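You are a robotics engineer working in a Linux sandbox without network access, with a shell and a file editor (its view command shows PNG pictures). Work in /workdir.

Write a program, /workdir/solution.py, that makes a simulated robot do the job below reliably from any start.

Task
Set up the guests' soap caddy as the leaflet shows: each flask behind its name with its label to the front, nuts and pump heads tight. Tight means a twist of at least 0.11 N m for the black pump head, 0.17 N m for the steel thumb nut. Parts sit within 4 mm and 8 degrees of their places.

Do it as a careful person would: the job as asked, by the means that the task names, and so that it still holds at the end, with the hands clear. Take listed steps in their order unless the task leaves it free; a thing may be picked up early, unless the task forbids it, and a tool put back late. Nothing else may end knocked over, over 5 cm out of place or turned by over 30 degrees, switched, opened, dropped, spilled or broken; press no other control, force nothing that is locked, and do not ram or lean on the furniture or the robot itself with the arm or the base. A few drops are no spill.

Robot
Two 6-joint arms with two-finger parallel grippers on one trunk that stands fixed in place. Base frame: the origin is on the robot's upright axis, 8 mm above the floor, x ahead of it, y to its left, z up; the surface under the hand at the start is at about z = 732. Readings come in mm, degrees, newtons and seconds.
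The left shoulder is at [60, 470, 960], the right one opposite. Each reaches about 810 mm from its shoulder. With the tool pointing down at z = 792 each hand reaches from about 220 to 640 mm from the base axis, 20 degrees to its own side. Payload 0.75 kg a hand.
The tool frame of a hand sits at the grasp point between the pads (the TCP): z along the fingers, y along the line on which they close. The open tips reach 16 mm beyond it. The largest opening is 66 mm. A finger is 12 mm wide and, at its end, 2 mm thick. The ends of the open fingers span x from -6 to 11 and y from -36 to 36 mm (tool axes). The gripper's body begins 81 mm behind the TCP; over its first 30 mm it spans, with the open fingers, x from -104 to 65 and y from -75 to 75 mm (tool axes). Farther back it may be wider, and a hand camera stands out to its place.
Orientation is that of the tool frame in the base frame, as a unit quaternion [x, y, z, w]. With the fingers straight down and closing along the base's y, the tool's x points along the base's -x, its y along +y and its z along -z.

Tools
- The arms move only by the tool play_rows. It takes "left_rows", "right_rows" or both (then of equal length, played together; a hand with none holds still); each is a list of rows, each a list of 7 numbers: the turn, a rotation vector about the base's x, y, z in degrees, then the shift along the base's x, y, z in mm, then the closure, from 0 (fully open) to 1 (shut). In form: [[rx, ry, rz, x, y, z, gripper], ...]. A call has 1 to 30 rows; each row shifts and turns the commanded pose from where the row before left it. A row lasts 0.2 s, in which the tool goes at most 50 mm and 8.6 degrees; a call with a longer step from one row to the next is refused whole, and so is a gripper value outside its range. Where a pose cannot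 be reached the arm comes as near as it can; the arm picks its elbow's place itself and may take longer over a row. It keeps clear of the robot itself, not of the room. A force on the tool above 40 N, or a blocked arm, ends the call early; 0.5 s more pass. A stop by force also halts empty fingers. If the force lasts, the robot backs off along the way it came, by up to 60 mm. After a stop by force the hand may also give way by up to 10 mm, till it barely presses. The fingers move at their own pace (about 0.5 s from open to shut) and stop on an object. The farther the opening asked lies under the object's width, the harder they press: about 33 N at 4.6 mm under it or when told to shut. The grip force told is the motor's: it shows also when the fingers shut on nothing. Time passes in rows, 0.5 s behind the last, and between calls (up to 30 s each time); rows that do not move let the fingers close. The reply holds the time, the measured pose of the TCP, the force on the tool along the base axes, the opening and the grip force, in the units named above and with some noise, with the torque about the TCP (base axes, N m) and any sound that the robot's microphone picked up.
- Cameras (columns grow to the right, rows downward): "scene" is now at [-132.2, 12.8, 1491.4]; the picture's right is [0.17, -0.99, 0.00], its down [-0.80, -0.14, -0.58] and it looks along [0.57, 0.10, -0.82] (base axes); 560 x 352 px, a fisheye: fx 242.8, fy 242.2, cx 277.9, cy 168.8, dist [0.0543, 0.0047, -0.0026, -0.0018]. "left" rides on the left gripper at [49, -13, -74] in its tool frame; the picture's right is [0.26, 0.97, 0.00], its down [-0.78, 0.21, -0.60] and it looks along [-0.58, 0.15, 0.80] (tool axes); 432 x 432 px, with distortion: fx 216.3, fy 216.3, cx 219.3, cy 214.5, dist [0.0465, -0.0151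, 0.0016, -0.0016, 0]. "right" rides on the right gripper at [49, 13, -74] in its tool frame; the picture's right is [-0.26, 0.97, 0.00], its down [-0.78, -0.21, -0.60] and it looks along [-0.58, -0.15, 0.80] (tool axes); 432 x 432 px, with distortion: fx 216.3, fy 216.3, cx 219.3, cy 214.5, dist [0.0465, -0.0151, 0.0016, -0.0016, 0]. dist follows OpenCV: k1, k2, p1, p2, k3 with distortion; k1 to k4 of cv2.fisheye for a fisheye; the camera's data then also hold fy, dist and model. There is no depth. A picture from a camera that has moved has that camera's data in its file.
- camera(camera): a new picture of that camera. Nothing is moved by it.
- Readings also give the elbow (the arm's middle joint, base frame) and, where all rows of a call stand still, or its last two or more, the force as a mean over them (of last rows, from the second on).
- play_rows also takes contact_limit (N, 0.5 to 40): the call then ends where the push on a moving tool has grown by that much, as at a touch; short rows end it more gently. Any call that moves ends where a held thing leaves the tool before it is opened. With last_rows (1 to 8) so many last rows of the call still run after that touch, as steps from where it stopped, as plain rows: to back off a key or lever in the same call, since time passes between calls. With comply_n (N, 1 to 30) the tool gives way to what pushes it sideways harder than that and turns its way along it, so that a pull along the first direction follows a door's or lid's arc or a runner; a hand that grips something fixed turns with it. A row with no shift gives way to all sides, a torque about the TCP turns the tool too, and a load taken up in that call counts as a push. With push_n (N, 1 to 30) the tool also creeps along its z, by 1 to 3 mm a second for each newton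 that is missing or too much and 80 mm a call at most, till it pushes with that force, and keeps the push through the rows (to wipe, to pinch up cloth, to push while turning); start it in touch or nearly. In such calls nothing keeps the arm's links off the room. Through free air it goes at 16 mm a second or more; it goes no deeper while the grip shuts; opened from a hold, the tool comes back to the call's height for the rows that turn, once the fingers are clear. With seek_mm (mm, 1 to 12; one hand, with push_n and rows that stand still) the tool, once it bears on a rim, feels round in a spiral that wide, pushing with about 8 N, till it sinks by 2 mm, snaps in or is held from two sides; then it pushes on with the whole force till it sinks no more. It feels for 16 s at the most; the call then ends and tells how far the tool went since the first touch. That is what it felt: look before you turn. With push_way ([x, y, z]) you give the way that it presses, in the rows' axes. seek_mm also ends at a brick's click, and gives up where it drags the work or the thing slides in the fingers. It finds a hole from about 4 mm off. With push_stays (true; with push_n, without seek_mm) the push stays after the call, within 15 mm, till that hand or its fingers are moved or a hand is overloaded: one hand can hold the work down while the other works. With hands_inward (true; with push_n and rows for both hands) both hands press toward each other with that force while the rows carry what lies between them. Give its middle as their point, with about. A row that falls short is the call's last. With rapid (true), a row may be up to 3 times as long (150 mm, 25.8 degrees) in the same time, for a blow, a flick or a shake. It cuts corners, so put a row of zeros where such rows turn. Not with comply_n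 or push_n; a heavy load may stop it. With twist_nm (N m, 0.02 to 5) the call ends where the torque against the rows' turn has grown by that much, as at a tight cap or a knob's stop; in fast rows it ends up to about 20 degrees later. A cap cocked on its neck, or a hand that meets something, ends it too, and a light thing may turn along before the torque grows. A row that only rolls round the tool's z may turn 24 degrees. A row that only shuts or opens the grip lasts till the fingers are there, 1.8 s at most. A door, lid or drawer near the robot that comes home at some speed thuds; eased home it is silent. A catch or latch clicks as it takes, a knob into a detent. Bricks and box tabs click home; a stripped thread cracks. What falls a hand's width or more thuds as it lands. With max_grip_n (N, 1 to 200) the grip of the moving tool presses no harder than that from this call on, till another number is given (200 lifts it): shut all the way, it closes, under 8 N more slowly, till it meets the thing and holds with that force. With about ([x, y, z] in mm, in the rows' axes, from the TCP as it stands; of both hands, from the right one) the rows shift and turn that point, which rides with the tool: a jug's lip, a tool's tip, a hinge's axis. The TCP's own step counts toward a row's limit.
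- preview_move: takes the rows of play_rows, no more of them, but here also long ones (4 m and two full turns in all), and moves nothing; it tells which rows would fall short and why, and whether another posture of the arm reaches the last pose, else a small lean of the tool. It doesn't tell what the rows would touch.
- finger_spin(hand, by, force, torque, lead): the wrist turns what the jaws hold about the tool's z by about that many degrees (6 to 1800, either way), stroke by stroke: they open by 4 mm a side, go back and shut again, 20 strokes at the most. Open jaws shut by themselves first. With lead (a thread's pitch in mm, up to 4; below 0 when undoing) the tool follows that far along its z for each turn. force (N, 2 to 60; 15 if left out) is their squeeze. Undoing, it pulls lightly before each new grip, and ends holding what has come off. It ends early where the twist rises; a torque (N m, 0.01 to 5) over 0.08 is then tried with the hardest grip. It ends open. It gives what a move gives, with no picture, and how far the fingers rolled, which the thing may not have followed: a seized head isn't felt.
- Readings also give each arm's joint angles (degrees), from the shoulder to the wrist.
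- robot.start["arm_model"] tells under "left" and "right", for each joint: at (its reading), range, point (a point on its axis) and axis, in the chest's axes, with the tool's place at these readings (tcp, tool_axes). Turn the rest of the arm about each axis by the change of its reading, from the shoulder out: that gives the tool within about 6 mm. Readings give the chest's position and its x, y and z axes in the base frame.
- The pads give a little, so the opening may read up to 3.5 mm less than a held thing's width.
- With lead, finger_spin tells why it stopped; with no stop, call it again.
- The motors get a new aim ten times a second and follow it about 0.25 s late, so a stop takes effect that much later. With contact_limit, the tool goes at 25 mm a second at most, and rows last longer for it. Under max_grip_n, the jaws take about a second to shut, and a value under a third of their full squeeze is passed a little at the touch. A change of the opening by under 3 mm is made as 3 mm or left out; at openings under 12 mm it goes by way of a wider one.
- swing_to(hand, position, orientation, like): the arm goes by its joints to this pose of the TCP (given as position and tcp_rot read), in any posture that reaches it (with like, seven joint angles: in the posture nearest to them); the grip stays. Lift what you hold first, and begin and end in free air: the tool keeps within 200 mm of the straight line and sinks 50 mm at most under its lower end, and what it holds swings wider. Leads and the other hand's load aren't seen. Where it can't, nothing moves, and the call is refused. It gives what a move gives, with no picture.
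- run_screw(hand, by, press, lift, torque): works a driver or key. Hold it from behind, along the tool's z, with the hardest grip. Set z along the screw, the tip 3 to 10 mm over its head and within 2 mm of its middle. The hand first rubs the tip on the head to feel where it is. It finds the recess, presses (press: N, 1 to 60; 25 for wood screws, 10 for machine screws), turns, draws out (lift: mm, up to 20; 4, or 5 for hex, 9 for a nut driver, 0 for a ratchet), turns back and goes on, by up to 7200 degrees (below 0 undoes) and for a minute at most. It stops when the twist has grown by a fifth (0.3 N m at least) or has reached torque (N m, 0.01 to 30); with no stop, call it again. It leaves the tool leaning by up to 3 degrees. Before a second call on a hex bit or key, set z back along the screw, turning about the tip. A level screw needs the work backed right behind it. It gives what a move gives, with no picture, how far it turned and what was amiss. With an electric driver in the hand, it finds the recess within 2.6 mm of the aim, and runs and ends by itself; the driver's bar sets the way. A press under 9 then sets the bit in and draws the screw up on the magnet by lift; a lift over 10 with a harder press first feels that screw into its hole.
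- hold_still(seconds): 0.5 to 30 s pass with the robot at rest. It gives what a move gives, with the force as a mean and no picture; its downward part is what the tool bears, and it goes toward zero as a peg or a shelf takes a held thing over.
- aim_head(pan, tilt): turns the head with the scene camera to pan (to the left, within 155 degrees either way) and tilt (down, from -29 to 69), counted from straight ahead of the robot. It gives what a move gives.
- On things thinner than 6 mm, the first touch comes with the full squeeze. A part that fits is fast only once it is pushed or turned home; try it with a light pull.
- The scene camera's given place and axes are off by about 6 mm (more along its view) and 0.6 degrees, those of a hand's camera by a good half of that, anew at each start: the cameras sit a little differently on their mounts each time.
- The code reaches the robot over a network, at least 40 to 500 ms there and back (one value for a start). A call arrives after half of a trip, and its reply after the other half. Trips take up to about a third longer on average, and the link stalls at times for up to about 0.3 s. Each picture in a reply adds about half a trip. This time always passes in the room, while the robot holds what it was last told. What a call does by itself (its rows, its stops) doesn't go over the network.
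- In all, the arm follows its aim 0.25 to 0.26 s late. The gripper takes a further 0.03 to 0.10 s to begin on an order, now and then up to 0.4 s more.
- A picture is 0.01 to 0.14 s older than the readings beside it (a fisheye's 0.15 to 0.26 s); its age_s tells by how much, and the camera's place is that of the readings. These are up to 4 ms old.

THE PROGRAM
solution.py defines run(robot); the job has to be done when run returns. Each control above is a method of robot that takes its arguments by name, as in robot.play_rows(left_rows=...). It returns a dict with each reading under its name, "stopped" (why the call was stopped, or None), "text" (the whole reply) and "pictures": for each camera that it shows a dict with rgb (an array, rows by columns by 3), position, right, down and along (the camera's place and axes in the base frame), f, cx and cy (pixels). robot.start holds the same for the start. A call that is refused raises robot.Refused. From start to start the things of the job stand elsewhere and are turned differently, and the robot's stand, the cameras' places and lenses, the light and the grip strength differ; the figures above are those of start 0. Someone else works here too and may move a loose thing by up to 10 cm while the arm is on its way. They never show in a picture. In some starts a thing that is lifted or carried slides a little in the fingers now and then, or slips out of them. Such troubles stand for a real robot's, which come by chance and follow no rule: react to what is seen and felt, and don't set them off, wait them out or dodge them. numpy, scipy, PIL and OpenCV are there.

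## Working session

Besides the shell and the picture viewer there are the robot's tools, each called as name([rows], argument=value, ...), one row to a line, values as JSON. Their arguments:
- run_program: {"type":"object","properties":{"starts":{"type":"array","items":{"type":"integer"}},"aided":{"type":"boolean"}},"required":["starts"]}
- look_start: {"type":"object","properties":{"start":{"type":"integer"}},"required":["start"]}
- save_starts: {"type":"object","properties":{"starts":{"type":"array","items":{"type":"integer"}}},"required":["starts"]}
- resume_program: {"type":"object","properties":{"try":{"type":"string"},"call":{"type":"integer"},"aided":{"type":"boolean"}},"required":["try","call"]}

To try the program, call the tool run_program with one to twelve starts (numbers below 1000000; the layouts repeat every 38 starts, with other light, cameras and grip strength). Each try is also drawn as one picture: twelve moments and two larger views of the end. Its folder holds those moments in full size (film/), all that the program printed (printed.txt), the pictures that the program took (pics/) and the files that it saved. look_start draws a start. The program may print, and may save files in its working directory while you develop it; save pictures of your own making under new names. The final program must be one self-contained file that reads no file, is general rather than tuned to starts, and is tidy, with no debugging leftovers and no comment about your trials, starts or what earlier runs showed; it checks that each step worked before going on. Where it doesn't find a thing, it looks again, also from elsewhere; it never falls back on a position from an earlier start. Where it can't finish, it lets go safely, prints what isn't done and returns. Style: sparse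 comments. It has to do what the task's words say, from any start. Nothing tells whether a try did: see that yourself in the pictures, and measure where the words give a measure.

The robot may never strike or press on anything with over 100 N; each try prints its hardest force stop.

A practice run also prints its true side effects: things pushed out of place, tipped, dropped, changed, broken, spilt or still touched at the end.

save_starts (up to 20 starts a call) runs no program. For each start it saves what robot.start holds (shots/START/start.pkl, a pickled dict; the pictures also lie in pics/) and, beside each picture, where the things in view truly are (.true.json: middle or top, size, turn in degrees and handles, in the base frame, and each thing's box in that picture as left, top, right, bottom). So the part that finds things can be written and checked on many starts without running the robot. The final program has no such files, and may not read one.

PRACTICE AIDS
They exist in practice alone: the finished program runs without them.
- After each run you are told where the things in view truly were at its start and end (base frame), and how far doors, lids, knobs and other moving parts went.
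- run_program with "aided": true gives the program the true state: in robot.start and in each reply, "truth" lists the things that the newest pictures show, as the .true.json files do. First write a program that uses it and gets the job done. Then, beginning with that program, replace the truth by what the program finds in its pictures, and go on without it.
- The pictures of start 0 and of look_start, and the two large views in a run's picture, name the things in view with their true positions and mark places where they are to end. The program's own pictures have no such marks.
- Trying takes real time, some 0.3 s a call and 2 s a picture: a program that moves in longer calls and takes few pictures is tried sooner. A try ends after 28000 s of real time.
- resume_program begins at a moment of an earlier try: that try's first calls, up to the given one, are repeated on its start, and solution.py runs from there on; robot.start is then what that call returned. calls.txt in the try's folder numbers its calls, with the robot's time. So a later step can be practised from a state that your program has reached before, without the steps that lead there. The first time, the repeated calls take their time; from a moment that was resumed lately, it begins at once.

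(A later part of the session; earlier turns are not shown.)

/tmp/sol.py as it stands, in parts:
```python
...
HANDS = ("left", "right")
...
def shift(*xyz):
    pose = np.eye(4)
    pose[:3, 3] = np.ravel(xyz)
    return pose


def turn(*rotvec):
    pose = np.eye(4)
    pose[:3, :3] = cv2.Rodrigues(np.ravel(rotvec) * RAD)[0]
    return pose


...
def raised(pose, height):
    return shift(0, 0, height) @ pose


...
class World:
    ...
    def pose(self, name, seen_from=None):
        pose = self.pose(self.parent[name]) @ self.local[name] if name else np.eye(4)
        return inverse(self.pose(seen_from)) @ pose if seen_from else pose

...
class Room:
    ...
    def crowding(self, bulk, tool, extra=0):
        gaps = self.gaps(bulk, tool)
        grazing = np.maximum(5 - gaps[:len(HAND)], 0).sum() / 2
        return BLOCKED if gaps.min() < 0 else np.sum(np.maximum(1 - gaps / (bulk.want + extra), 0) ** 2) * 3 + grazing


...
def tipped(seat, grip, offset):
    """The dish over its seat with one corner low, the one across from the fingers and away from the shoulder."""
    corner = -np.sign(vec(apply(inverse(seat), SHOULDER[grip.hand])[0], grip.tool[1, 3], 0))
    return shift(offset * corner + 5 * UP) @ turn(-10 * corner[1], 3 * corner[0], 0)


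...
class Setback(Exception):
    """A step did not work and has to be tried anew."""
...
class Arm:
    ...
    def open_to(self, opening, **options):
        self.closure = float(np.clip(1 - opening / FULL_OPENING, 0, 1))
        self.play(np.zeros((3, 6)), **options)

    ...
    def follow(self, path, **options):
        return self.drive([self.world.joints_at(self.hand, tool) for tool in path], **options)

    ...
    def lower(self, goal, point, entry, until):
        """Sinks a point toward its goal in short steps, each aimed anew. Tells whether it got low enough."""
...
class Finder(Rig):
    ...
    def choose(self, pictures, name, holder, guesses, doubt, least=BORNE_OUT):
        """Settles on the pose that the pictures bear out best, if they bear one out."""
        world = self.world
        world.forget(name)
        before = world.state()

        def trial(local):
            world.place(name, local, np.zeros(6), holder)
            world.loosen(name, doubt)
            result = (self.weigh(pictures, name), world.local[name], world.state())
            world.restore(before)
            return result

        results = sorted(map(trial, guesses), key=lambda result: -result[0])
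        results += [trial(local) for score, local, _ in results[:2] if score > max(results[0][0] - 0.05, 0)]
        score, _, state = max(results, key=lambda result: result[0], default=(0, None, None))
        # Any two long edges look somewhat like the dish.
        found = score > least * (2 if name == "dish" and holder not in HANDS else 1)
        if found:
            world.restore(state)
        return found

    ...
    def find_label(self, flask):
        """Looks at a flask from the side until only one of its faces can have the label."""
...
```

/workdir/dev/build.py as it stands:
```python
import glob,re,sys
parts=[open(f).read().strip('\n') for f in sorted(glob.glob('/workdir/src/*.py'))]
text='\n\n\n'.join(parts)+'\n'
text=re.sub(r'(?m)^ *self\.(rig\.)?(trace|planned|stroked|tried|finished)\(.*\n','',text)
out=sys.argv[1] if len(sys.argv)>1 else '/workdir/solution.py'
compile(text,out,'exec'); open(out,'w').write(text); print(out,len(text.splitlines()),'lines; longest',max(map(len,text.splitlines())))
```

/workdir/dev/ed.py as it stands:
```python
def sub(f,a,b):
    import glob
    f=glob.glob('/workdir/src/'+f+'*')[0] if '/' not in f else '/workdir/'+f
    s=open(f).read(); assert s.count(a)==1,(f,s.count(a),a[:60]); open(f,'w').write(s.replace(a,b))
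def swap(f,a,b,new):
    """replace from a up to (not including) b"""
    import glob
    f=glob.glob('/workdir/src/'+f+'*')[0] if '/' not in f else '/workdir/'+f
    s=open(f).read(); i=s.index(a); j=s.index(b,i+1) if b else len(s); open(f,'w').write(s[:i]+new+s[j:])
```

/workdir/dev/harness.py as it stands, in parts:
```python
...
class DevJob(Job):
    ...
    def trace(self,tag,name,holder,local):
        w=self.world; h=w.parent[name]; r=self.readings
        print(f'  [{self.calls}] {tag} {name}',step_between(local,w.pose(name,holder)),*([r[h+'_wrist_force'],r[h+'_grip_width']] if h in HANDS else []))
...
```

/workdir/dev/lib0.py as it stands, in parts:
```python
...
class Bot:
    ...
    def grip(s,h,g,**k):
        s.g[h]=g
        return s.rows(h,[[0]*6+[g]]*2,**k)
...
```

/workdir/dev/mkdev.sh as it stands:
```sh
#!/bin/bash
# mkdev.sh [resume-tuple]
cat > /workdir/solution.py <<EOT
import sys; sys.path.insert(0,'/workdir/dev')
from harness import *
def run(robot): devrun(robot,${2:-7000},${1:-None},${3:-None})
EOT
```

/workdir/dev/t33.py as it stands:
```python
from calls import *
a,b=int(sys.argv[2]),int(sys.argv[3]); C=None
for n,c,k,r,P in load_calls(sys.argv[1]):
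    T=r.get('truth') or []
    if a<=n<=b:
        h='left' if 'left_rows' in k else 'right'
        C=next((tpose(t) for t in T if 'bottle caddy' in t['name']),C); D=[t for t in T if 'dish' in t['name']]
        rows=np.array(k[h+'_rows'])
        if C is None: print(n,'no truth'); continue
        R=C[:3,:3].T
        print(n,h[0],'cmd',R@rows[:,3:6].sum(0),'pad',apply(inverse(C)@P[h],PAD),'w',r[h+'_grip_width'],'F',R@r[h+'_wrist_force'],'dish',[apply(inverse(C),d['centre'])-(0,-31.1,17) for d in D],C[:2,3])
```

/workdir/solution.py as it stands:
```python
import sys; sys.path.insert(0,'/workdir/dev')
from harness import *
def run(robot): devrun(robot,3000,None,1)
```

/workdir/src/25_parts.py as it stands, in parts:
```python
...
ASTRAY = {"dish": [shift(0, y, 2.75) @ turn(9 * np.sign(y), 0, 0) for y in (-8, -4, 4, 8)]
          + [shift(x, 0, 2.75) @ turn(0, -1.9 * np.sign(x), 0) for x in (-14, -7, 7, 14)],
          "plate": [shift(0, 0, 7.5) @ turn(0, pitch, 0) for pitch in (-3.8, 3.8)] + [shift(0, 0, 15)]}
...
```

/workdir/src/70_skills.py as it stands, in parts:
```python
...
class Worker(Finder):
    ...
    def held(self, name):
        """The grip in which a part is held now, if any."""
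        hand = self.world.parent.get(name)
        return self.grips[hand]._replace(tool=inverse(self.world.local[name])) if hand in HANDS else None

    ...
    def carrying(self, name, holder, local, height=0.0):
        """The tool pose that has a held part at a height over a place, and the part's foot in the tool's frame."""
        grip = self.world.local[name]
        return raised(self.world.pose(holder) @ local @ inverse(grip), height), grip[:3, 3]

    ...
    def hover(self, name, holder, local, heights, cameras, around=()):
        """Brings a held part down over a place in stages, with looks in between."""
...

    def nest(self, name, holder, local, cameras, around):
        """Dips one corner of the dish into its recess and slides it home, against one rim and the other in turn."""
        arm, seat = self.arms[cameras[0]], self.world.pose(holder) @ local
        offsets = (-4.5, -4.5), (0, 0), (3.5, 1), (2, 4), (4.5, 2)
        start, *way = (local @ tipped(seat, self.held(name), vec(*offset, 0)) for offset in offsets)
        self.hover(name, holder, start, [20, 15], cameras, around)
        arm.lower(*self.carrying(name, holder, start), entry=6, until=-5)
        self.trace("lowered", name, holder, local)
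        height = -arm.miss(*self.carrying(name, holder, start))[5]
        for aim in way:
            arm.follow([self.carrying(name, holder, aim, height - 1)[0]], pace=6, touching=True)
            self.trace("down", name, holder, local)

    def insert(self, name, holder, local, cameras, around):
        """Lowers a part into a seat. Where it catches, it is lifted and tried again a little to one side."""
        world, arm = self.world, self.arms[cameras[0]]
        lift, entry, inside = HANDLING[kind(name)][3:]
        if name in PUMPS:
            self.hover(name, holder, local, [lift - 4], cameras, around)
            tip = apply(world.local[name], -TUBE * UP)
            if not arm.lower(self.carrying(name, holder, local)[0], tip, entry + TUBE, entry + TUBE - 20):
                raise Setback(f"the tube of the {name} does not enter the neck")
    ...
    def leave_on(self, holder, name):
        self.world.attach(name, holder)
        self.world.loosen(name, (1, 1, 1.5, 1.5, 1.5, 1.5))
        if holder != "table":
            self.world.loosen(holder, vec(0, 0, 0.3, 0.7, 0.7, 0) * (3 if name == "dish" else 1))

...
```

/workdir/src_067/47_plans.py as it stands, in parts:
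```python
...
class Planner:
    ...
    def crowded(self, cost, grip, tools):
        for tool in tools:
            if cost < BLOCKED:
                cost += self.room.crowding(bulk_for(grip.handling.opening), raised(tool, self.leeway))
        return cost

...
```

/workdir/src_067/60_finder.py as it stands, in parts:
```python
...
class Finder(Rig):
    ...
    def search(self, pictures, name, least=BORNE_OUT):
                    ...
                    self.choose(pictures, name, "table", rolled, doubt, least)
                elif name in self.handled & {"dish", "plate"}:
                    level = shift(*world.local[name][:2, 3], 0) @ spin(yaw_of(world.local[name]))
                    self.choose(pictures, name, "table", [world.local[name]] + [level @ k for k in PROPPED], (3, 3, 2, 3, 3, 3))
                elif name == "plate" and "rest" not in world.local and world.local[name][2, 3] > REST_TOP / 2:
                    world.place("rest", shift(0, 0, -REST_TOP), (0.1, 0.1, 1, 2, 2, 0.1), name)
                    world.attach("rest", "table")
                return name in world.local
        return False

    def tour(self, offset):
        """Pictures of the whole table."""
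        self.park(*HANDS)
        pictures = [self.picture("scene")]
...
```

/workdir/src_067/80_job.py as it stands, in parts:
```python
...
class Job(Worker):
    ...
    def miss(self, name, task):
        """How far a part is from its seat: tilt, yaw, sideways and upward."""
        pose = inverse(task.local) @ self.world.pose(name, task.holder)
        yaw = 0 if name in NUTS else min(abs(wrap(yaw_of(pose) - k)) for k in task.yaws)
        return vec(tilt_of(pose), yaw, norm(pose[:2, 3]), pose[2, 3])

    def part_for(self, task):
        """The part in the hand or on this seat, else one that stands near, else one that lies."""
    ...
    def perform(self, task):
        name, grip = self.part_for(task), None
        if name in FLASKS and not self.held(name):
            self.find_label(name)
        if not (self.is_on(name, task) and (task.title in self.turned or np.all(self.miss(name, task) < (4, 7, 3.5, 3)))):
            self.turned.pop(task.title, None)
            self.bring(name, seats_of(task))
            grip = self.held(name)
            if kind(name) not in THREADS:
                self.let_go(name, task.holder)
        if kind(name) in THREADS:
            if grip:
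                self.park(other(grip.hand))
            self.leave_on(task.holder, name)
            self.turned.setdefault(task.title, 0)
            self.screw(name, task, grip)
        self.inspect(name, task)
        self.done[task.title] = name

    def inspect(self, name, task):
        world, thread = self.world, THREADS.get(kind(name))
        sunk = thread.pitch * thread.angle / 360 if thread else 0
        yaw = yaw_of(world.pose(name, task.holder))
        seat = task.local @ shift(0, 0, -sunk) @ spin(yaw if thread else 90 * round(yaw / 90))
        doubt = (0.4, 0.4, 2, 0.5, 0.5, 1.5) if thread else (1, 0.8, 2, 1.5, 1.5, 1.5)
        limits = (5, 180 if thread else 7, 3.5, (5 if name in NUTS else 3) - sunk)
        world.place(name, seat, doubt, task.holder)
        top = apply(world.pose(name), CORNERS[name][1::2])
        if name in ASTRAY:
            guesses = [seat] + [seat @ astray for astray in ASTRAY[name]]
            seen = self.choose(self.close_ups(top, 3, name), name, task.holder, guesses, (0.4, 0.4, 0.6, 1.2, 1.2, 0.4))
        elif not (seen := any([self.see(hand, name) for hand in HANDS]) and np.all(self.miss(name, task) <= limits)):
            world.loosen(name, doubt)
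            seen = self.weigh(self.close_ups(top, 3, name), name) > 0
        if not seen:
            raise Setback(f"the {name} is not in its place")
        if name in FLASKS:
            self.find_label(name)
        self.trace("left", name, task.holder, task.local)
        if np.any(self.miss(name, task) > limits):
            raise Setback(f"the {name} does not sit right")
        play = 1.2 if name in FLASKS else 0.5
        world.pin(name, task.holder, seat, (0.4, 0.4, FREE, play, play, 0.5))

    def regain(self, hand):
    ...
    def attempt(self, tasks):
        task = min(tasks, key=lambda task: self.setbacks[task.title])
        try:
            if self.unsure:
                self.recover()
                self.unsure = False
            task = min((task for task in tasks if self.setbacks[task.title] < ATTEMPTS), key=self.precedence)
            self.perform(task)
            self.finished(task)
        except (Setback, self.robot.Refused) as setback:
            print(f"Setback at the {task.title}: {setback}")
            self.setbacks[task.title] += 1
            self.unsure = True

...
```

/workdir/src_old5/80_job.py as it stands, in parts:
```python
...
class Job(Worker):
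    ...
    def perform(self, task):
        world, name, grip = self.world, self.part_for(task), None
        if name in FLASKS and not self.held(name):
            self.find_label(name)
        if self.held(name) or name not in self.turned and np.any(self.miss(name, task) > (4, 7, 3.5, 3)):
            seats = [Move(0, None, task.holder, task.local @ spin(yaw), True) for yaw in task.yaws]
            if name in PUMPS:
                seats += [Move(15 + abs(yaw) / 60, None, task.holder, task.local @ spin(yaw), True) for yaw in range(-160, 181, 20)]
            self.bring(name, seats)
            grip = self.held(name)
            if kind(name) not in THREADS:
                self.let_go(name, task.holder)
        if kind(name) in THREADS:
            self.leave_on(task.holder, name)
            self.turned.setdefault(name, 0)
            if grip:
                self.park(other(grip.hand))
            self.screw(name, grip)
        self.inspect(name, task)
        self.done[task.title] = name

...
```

View /workdir/pics/m.png

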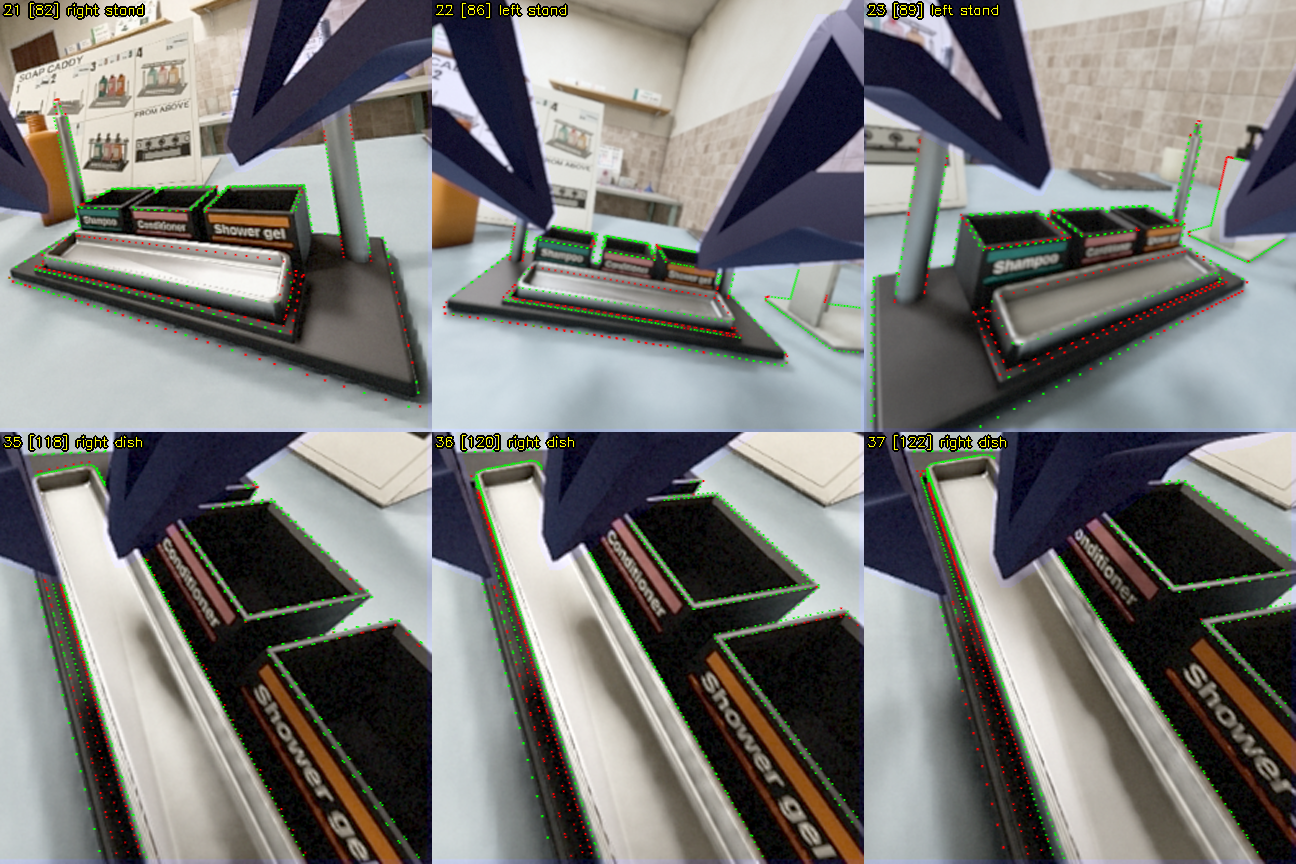

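```bash
cd /workdir/dev; awk '/== \[145\]/{f=1} f' ../runs/069_start448/log.txt | head -12 | sed -E 's/ +/ /g; s/stand [0-9.\/]+ \| //' | cut -c1-170; timeout 100 python3 t33.py 069_start448 150 171 | cut -c1-150; timeout 100 python3 show.py 069_start448 "[45,48,49,50,51,53]" 432 3 z; cat ../src/45_room.py | sed -n 1,75p
```

```text
== [145] dish right lean -30 w1.5 to caddy cost 0.6 [ 0. -31.1 10. ] 180 True
#42 [148] right whole 0.62/1532/2.0 | caddy 0.73/1134/1.6 e[-0.3 5. 1.6 -1.1] | dish 0.76/363/6.2 e[-179.7 5.9 1.4 -3.4]
#43 [150] right whole 0.72/1548/0.7 | caddy 0.72/1160/1.0 e[-0.3 5. 1.6 -1. ] | dish 0.77/378/3.5 e[-179.7 5.6 2.1 -4.1]
#44 [152] right whole 0.65/1162/0.9 | caddy 0.65/761/0.5 e[-0.3 5. 1.6 -1. ] | dish 0.75/400/3.5 e[-179.6 5.7 2.1 -4.7]
#45 [156] right whole 0.59/493/3.3 | caddy 0.56/480/3.0 e[-0.3 4.1 1.6 -1. ] | dish 0.84/258/1.9 e[179.9 5.7 1.6 -5.1]
#46 [160] right whole 0.65/427/0.8 | caddy 0.65/427/0.6 e[-0.3 4.1 1.6 -1. ] | dish 0.84/261/1.5 e[178.4 3.4 0.2 -5. ]
#47 [161] left whole 0.46/989/3.4 | caddy 0.46/986/3.0 e[-0.3 3.9 1.2 -1. ] | dish 0.70/303/4.1 e[-177.3 0.7 5.5 -1.3]
#48 [162] right whole 0.61/470/0.2 | caddy 0.62/470/0.2 e[-0.3 3.8 1.1 -0.9] | dish 0.65/254/6.9 e[178. 0.2 5.2 -1.8]
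#49 [164] right whole 0.56/453/1.8 | caddy 0.54/456/1.6 e[-0.3 3.7 1.1 -0.9] | dish 0.84/261/3.9 e[178.1 0.5 4.7 -2.8]
#50 [165] left whole 0.44/927/1.4 | caddy 0.44/927/1.4 e[-0.3 3.7 1. -1. ] | dish 0.56/369/2.7 e[-178.5 0.1 5.9 -1.1]
#51 [167] right whole 0.61/438/2.2 | caddy 0.61/438/1.9 e[-0.3 3.6 1. -0.9] | dish 0.84/260/4.9 e[-179. 0.5 5.8 -3.8]
#52 [168] left whole 0.45/925/1.5 | caddy 0.45/925/1.5 e[-0.3 3.6 1. -1. ] | dish 0.57/369/2.6 e[-176.8 0.2 6. -1.6]
151 r cmd [-14.9  -2.6 -39.4] pad [  0.7 -42.4  41.6] w 17.2 F [ 0.5 -8.5  1.7] dish [array([-11.9,   1.2,   3. ])] [513. -68.]
153 r cmd [-11.8   0.6 -20. ] pad [-10.7 -41.6  24.1] w 17.1 F [ 2.3 -9.1  3.4] dish [array([-11.9,   1.2,   3. ])] [513. -68.]
154 r cmd [0. 0. 0.] pad [-12.  -41.5  24.9] w 2.1 F [ 2.3 -5.3  6.6] dish [array([-13.2,   0.8,   4. ])] [514. -68.]
155 r cmd [-0.1  2.8 49.2] pad [-11.1 -44.5  47.2] w 2.1 F [-0.4  6.  -4.9] dish [array([-12.3,  -1.9,  26. ])] [514. -68.]
157 r cmd [ 12.4   0.8 -12.9] pad [ -1.6 -41.5  58.2] w 2.1 F [  2.4 -12.2   0.4] dish [array([-2.5, -0.2, 35. ])] [514. -68.]
158 l cmd [0. 0. 0.] pad [-539.2   -4.   351.3] w 66.0 F [4.1 2.7 3. ] dish [array([-2.5, -0.2, 35. ])] [514. -68.]
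159 l cmd [ 469.7 -105.1 -262. ] pad [ -67.2 -108.7   83.2] w 66.0 F [-10.    2.5   2.1] dish [array([-2. ,  0.7, 35. ])] [514. -68.]
163 r cmd [11.5  1.3 11.3] pad [ 10.4 -46.1  47. ] w 2.1 F [-1.5 13.9 -4.2] dish [array([ 9.1, -3.9, 23. ])] [514. -68.]
166 r cmd [ -1.2  -4.2 -22.7] pad [ 11.6 -45.8  45.8] w 2.1 F [  0.7 -10.6   1. ] dish [array([11.4, -3.9, 22. ])] [514. -68.]
169 r cmd [-1.  -0.4 -4.2] pad [ 10.5 -43.7  44.6] w 2.1 F [ 0.7 -2.7  1.4] dish [array([10.9, -2.5, 21. ])] [514. -68.]
170 r cmd [ 0.  -2.9 -2.4] pad [ 10.7 -45.2  42.6] w 2.1 F [ 0.7 -4.7  1.4] dish [array([10.5, -3.4, 18. ])] [514. -68.]
171 r cmd [ 0.7  1.3 -2.5] pad [  9.6 -45.7  38.7] w 2.1 F [-0.6 -1.8  1.2] dish [array([10. , -4.3, 14. ])] [514. -68.]
56
# ---------------------------------------------------------------- room to move

def surface_points(solids, spacing=5):
    rng, points = np.random.default_rng(0), []
    for solid in solids:
        hull = ConvexHull(solid.points)
        found = [np.linspace(a, b, int(norm(a - b) / 2) + 2) for a, b in solid.ends]
        for corners in solid.points[hull.simplices]:
            area = norm(np.cross(corners[1] - corners[0], corners[2] - corners[0])) / 2
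            found.append(rng.dirichlet((1, 1, 1), int(area / spacing ** 2)) @ corners)
        found = np.concatenate(found)
        for hole in solid.holes:
            found = found[(found @ hole.planes[:, :3].T + hole.planes[:, 3]).max(1) > 0.01]
        points.append(found[np.unique(np.round(found / spacing), axis=0, return_index=True)[1]])
    return np.concatenate(points)


class Bulk:
    """Convex pieces in the tool's frame, each with the distance that it should keep from things."""

    def __init__(self, opening, load=None):
        pieces = [(solid.points, 15) for solid in HAND]
        for side in (-1, 1):
            tip, joint = box((-2, 9), (0, 2), (16,)), box((-6.5, 11.5), (1.5, 6.5), (3,))
            knuckle = box((-22, 21), (6, 25), (-40,))
            for points, want in ((np.r_[tip, joint], 2), (np.r_[joint, knuckle], 6),
                                 (np.r_[knuckle, box(27.5, (7, 26.5), (-79, -50))], 10)):
                pieces.append(((points + [0, opening / 2, 0]) * [1, side, 1], want))
        if load is not None:
            pieces.append((load, 12))
        planes = [np.unique(ConvexHull(points).equations.round(4), axis=0) for points, _ in pieces]
        self.planes = np.array([np.resize(k, (max(map(len, planes)), 4)) for k in planes], np.float32)
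        self.corners = np.array([np.resize(points, (16, 3)) for points, _ in pieces])
        self.want = vec(*[want for _, want in pieces])


def hand_points(tool, opening):
    fingers = [(FINGER_POINTS + [0, opening / 2, 0]) * [1, side, 1] for side in (-1, 1)]
    return apply(tool, np.concatenate([HAND_POINTS, *fingers]))


def arm_points(hand, tool, opening):
    frames = arm_frames(hand, joints_for(hand, tool))
    return np.r_[hand_points(tool, opening), apply(frames[2], FOREARM_POINTS)]


POINTS = {name: surface_points(solids) for name, solids in SHAPES.items()}
CORNERS = {name: box(*zip(points.min(0), points.max(0))) for name, points in POINTS.items()}
HAND_POINTS, FINGER_POINTS = surface_points(HAND, 12), surface_points(FINGERS[1])
FOREARM_POINTS = surface_points([Solid(box(60, 60, (-40, FOREARM)))], 20)
# The edge of the robot's own platform, with the distance that the arms keep from it.
PLATFORM_POINTS = surface_points([Solid(box((130, 184), 610, (765, 842)))], 8)


class Room:
    """What a hand has to keep clear of."""

    def __init__(self, world, without=(), more=()):
        clouds = [apply(world.pose(name), POINTS[name]) for name in world.things() if name not in without]
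        points = np.concatenate([PLATFORM_POINTS, *clouds, *more])
        self.points = points[np.argsort(points[:, 2])].astype(np.float32)
        self.heights, self.floor = self.points[:, 2].copy(), world.pose("table")[2, 3]

    def gaps(self, bulk, tool):
        corners = apply(tool, bulk.corners)
        gaps = corners[..., 2].min(1) - self.floor
        near = self.points[np.searchsorted(self.heights, np.float32(self.floor + gaps.min() - 40)):]
        low, high = corners.min((0, 1)) - 40, corners.max((0, 1)) + 40
        near = near[(near[:, 1] > low[1]) & (near[:, 1] < high[1]) & (near[:, 0] > low[0]) & (near[:, 0] < high[0])]
        planes = (bulk.planes @ inverse(tool)).astype(np.float32)
        return np.minimum(gaps, (planes[..., :3] @ near.T + planes[..., 3:]).max(1).min(1, initial=40))

    def crowding(self, bulk, tool, extra=0):
        gaps = self.gaps(bulk, tool)
        grazing = np.maximum(5 - gaps[:len(HAND)], 0).sum() / 2
```

View /workdir/pics/m.png

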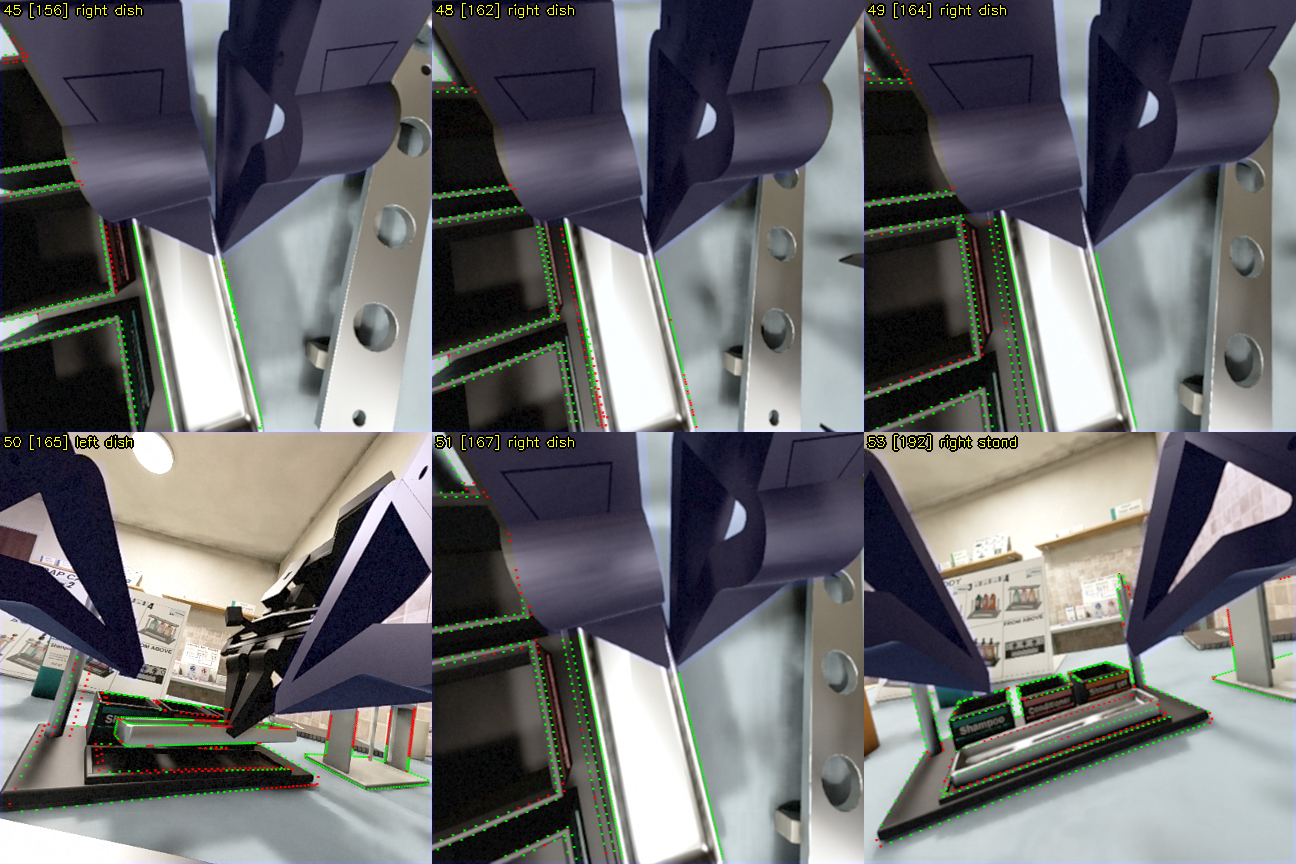

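```bash
cd /workdir/dev; cat > e17.py <<'E'
from ed import *
swap('70','    def nest(','    def insert(','''    def nest(self, name, holder, local, cameras, around):
        """Dips one corner of the dish into its recess, slides it against the rim and lets go while still pushing."""
        arm, seat = self.arms[cameras[0]], self.world.pose(holder) @ local
        offsets = (-7, -4.5), (0, 0), (4.5, 3.5), (9, 7)
        start, *way = (local @ tipped(seat, self.held(name), vec(*offset, 0)) for offset in offsets)
        self.hover(name, holder, start, [20, 15], cameras, around)
        arm.lower(*self.carrying(name, holder, start), entry=6, until=-5)
        self.trace("lowered", name, holder, local)
        height = -arm.miss(*self.carrying(name, holder, start))[5]
        for aim in way:
            arm.follow([self.carrying(name, holder, aim, height - 1)[0]], pace=6, touching=True)
            self.trace("down", name, holder, local)
        arm.open_to(HANDLING[name].opening)

''')
sub('70','''vec(0, 0, 0.3, 0.7, 0.7, 0) * (3 if name == "dish" else 1))''','''vec(0, 0, 0.3, 0.7, 0.7, 0) * (5 if name == "dish" else 1))''')
sub('47','''        for tool in tools:
            if cost < BLOCKED:
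                cost += self.room.crowding(bulk_for(grip.handling.opening), raised(tool, self.leeway))
''','''        """On the dish's wall the jaws also need room to shut, or they would take the caddy's rim along."""
        shutting = [(grip.handling.width + 4, tools[0])] * (self.name == "dish")
        for opening, tool in [(grip.handling.opening, tool) for tool in tools] + shutting:
            if cost < BLOCKED:
                cost += self.room.crowding(bulk_for(opening), raised(tool, self.leeway))
''')
sub('25','''          + [shift(x, 0, 2.75) @ turn(0, -1.9 * np.sign(x), 0) for x in (-14, -7, 7, 14)],''','''          + [shift(x, 0, 2.75) @ turn(0, -1.9 * np.sign(x), 0) for x in (-16, -10, -4, 4, 10, 16)]
          + [shift(x, y, 5.5) for x in (-9, 9) for y in (-7, 7)],''')
sub('80','''            self.find_label(name)
        if not (self.is_on''','''            self.find_label(name)
        if name in ASTRAY and world.parent[name] == task.holder and self.sits_right(name, task):
            return name
        if not (self.is_on''')
sub('80','''        name, grip = self.part_for(task), None
''','''        world, name, grip = self.world, self.part_for(task), None
''')
sub('80','''        self.inspect(name, task)
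        self.done[task.title] = name

    def inspect(self, name, task):
''','''        if not self.sits_right(name, task):
            raise Setback(f"the {name} does not sit right")
        return name

    def sits_right(self, name, task):
        """Takes a close look at a part on its seat."""
''')
sub('80','''            raise Setback(f"the {name} does not sit right")
        play = 1.2 if name in FLASKS else 0.5
        world.pin(name, task.holder, seat, (0.4, 0.4, FREE, play, play, 0.5))
''','''            return False
        play = 1.2 if name in FLASKS else 0.5
        world.pin(name, task.holder, seat, (0.4, 0.4, FREE, play, play, 0.5))
        return True
''')
sub('80','''            self.perform(task)
''','''            self.done[task.title] = self.perform(task)
''')
E
python3 e17.py; sed -n 48,100p ../src/80_job.py
```

```text
    def is_on(self, name, task):
        return self.world.parent.get(name) == task.holder and self.miss(name, task)[2] < 10

    def perform(self, task):
        world, name, grip = self.world, self.part_for(task), None
        if name in FLASKS and not self.held(name):
            self.find_label(name)
        if name in ASTRAY and world.parent[name] == task.holder and self.sits_right(name, task):
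            return name
        if not (self.is_on(name, task) and (task.title in self.turned or np.all(self.miss(name, task) < (4, 7, 3.5, 3)))):
            self.turned.pop(task.title, None)
            self.bring(name, seats_of(task))
            grip = self.held(name)
            if kind(name) not in THREADS:
                self.let_go(name, task.holder)
        if kind(name) in THREADS:
            if grip:
                self.park(other(grip.hand))
            self.leave_on(task.holder, name)
            self.turned.setdefault(task.title, 0)
            self.screw(name, task, grip)
        if not self.sits_right(name, task):
            raise Setback(f"the {name} does not sit right")
        return name

    def sits_right(self, name, task):
        """Takes a close look at a part on its seat."""
        world, thread = self.world, THREADS.get(kind(name))
        sunk = thread.pitch * thread.angle / 360 if thread else 0
        yaw = yaw_of(world.pose(name, task.holder))
        seat = task.local @ shift(0, 0, -sunk) @ spin(yaw if thread else 90 * round(yaw / 90))
        doubt = (0.4, 0.4, 2, 0.5, 0.5, 1.5) if thread else (1, 0.8, 2, 1.5, 1.5, 1.5)
        limits = (5, 180 if thread else 7, 3.5, (5 if name in NUTS else 3) - sunk)
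        world.place(name, seat, doubt, task.holder)
        top = apply(world.pose(name), CORNERS[name][1::2])
        if name in ASTRAY:
            guesses = [seat] + [seat @ astray for astray in ASTRAY[name]]
            seen = self.choose(self.close_ups(top, 3, name), name, task.holder, guesses, (0.4, 0.4, 0.6, 1.2, 1.2, 0.4))
        elif not (seen := any([self.see(hand, name) for hand in HANDS]) and np.all(self.miss(name, task) <= limits)):
            world.loosen(name, doubt)
            seen = self.weigh(self.close_ups(top, 3, name), name) > 0
        if not seen:
            raise Setback(f"the {name} is not in its place")
        if name in FLASKS:
            self.find_label(name)
        self.trace("left", name, task.holder, task.local)
        if np.any(self.miss(name, task) > limits):
            return False
        play = 1.2 if name in FLASKS else 0.5
        world.pin(name, task.holder, seat, (0.4, 0.4, FREE, play, play, 0.5))
        return True

    def regain(self, hand):
```

```bash
cd /workdir/dev; cat off.py t_drop.py; grep -B14 -E "choose dish caddy \[[0-9.-]+(, [0-9.-]+)?\]" ../runs/06[2-7]*/log.txt | grep -E "CHECKPOINT|choose" | cut -c1-170
```

```text
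from core import *
def state(run,call=None):
    d=rundir(run); call=call or min(int(f.split('_')[-1][:-4]) for f in glob.glob(d+'/state_*.pkl') if int(f.split('_')[-1][:-4])>20)
    W,A,D=pickle.load(open(d+f'/state_{call}.pkl','rb')); w=World(); w.__dict__.update(W); return w
def why(w,name,n=12,hand=None):
    room=Room(w,[name]); out=[]
    for c,g in ways_to_hold(name):
        if hand and g.hand!=hand: continue
        t=w.pose(name)@g.tool; J=[w.joints_at(g.hand,a) for a in (t,raised(t,28),backed(t,56))]
        m=min(np.minimum(j-JOINT_LOW,JOINT_HIGH-j).min() for j in J); gaps=np.min([room.gaps(bulk_for(g.handling.opening),a) for a in (t,raised(t,25),backed(t,28))],axis=0)
        out.append((-min(m,3)-min(gaps.min(),3),g.hand,g.lean,g.tool[:3,3],J[0],m,gaps.min(),gaps.argmin()))
    for o in sorted(out,key=lambda k:k[0])[:n]: print(*o[1:5],'margin %.0f gap %.0f piece %d'%o[5:])
class Off(Job):
    def __init__(self,run,call=None):
        d=rundir(run); self.dir=d; cs=sorted(int(f.split('_')[-1][:-4]) for f in glob.glob(d+'/state_*.pkl')); call=call or cs[0]
        self.S=[s for s in loadshots(d+'/shots.pkl') if int(s['tag'][1:].split(']')[0])>call]
        class R: start=self.S[0]['reply']
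        super().__init__(R); W,A,D=pickle.load(open(d+f'/state_{call}.pkl','rb')); self.world.__dict__.update(W); self.__dict__.update(D); self.scores=[]; self.txt=[]
    def snap(self,camera): return Picture(camera,self.cur['pic'],self.readings)
    def pics(self,S):
        out=[]
        for s in S: self.cur=s; self.note(s['reply']); out.append(self.picture(s['hand']))
        self.T={t['name']+str(np.round(np.array(t['centre'])/20)):t for s in S for t in s['truth'] or []}.values()
        return out
    def tour_pics(self):
        i=next(k for k,s in enumerate(self.S) if s['hand']=='scene'); j=next((k for k,s in enumerate(self.S) if k>i and (s['tag'].split()[2:] or s['hand']=='scene')),None)
        return self.pics(self.S[i:j])
    def tried(self,name,v): self.scores.append((v,self.world.pose(name)[:3,3]))
    def search(self,pics,name):
        self.scores=[]; ok=super().search(pics,name); w=self.world
        if not self.scores: return ok
        v,p=max(self.scores,key=lambda k:k[0]); o=[k for k,q in self.scores if norm(p-q)>25]
        c=[tpose(t) for t in self.T if KIND.get(t['name'],'?') in name]; e=min([norm(k[:3,3]-p) for k in c],default=0)
        self.txt.append(f'{name[:2] if name in FLASKS else kind(name)[:2]} {v*100:.0f}'+(f'/{max(o)*100:.0f}' if o else '')+('' if ok else ' NO')+(f' e{e:.0f}' if e>14 else '')); return ok
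from off import *
j=Off(sys.argv[1],int(sys.argv[2])); name=sys.argv[3]; j.world.forget(name); P=j.tour_pics(); t0=time.time(); j.search(P,name); w=j.world
print([round(float(v),2) for v,_ in j.scores],f'{time.time()-t0:.0f}s'); p=w.pose(name,'table'); print(p[:3,3],rotvec_of(spin(-yaw_of(p))@p),yaw_of(p))
print([(t['centre'],t['size'],t['yaw']) for t in j.T if KIND.get(t['name'],'?') in name])
../runs/063_start416/log.txt-** CHECKPOINT 112 t 226.4 cpu 75 recover
../runs/063_start416/log.txt:   choose dish caddy [0.11, 0.11] False
../runs/063_start422/log.txt-** CHECKPOINT 45 t 103.6 cpu 60 recover
../runs/063_start422/log.txt:   choose dish caddy [0.14, 0.14] False
../runs/064_start420/log.txt-** CHECKPOINT 48 t 118.6 cpu 56 recover
../runs/064_start420/log.txt:   choose dish caddy [0.13, 0.09] False
../runs/064_start422/log.txt-** CHECKPOINT 46 t 106.1 cpu 56 recover
../runs/064_start422/log.txt:   choose dish caddy [0.19, 0.15] True [389.6  -0.6 743.9]  e[   9.6   83.6 -225.6   -0.1]
../runs/064_start422/log.txt-** CHECKPOINT 83 t 170.9 cpu 62 recover
../runs/064_start422/log.txt:   choose dish caddy [0.08, 0.07] False
../runs/064_start426/log.txt:   choose dish caddy [0.17, 0.19] True [440.8 -71.  749. ]  e[   2.1   83.8 -323.     1. ]
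../runs/064_start426/log.txt-** CHECKPOINT 209 t 384.7 cpu 75 recover
../runs/064_start426/log.txt:   choose dish caddy [0.23, 0.19] True [434.1 -75.7 744.1]  e[   4.5   77.1 -327.7   -3.9]
../runs/064_start426/log.txt-** CHECKPOINT 252 t 456.0 cpu 80 recover
../runs/064_start426/log.txt:   choose dish caddy [0.17, 0.2] True [413.8 -81.3 753.9]  e[   4.9   56.8 -333.3    5.9]
```

```bash
cd /workdir/dev; for a in "063_start422 45" "064_start422 46" "064_start426 209" "064_start426 252"; do timeout 100 python3 t_drop.py $a dish 2>&1 | head -1 | cut -c1-200; done
```

```text
[-0.04, 0.41, 0.41, 0.41, 0.4, 0.4, 0.41, 0.4, 0.41, 0.41] 4s
[-0.03, 0.4, 0.4, 0.4, 0.39, 0.4, 0.4, 0.4, 0.4, 0.4] 4s
[0.02, 0.05, 0.4, 0.4, 0.4, 0.38, 0.39, 0.4, 0.39, 0.4, 0.4] 4s
[-0.24, 0.4, 0.4, 0.39, 0.38, 0.4, 0.4, 0.39, 0.41, 0.4] 4s
```

```bash
cd /workdir/dev; python3 - <<'E'
from ed import *
sub('60','''(2 if name == "dish" and holder not in HANDS else 1)''','''({"table": 2, "caddy": 1.6}.get(holder, 1) if name == "dish" else 1)''')
E
python3 build.py /tmp/sol.py; ./mkdev.sh None 3000 1
```

```text
/tmp/sol.py 2272 lines; longest 137
```

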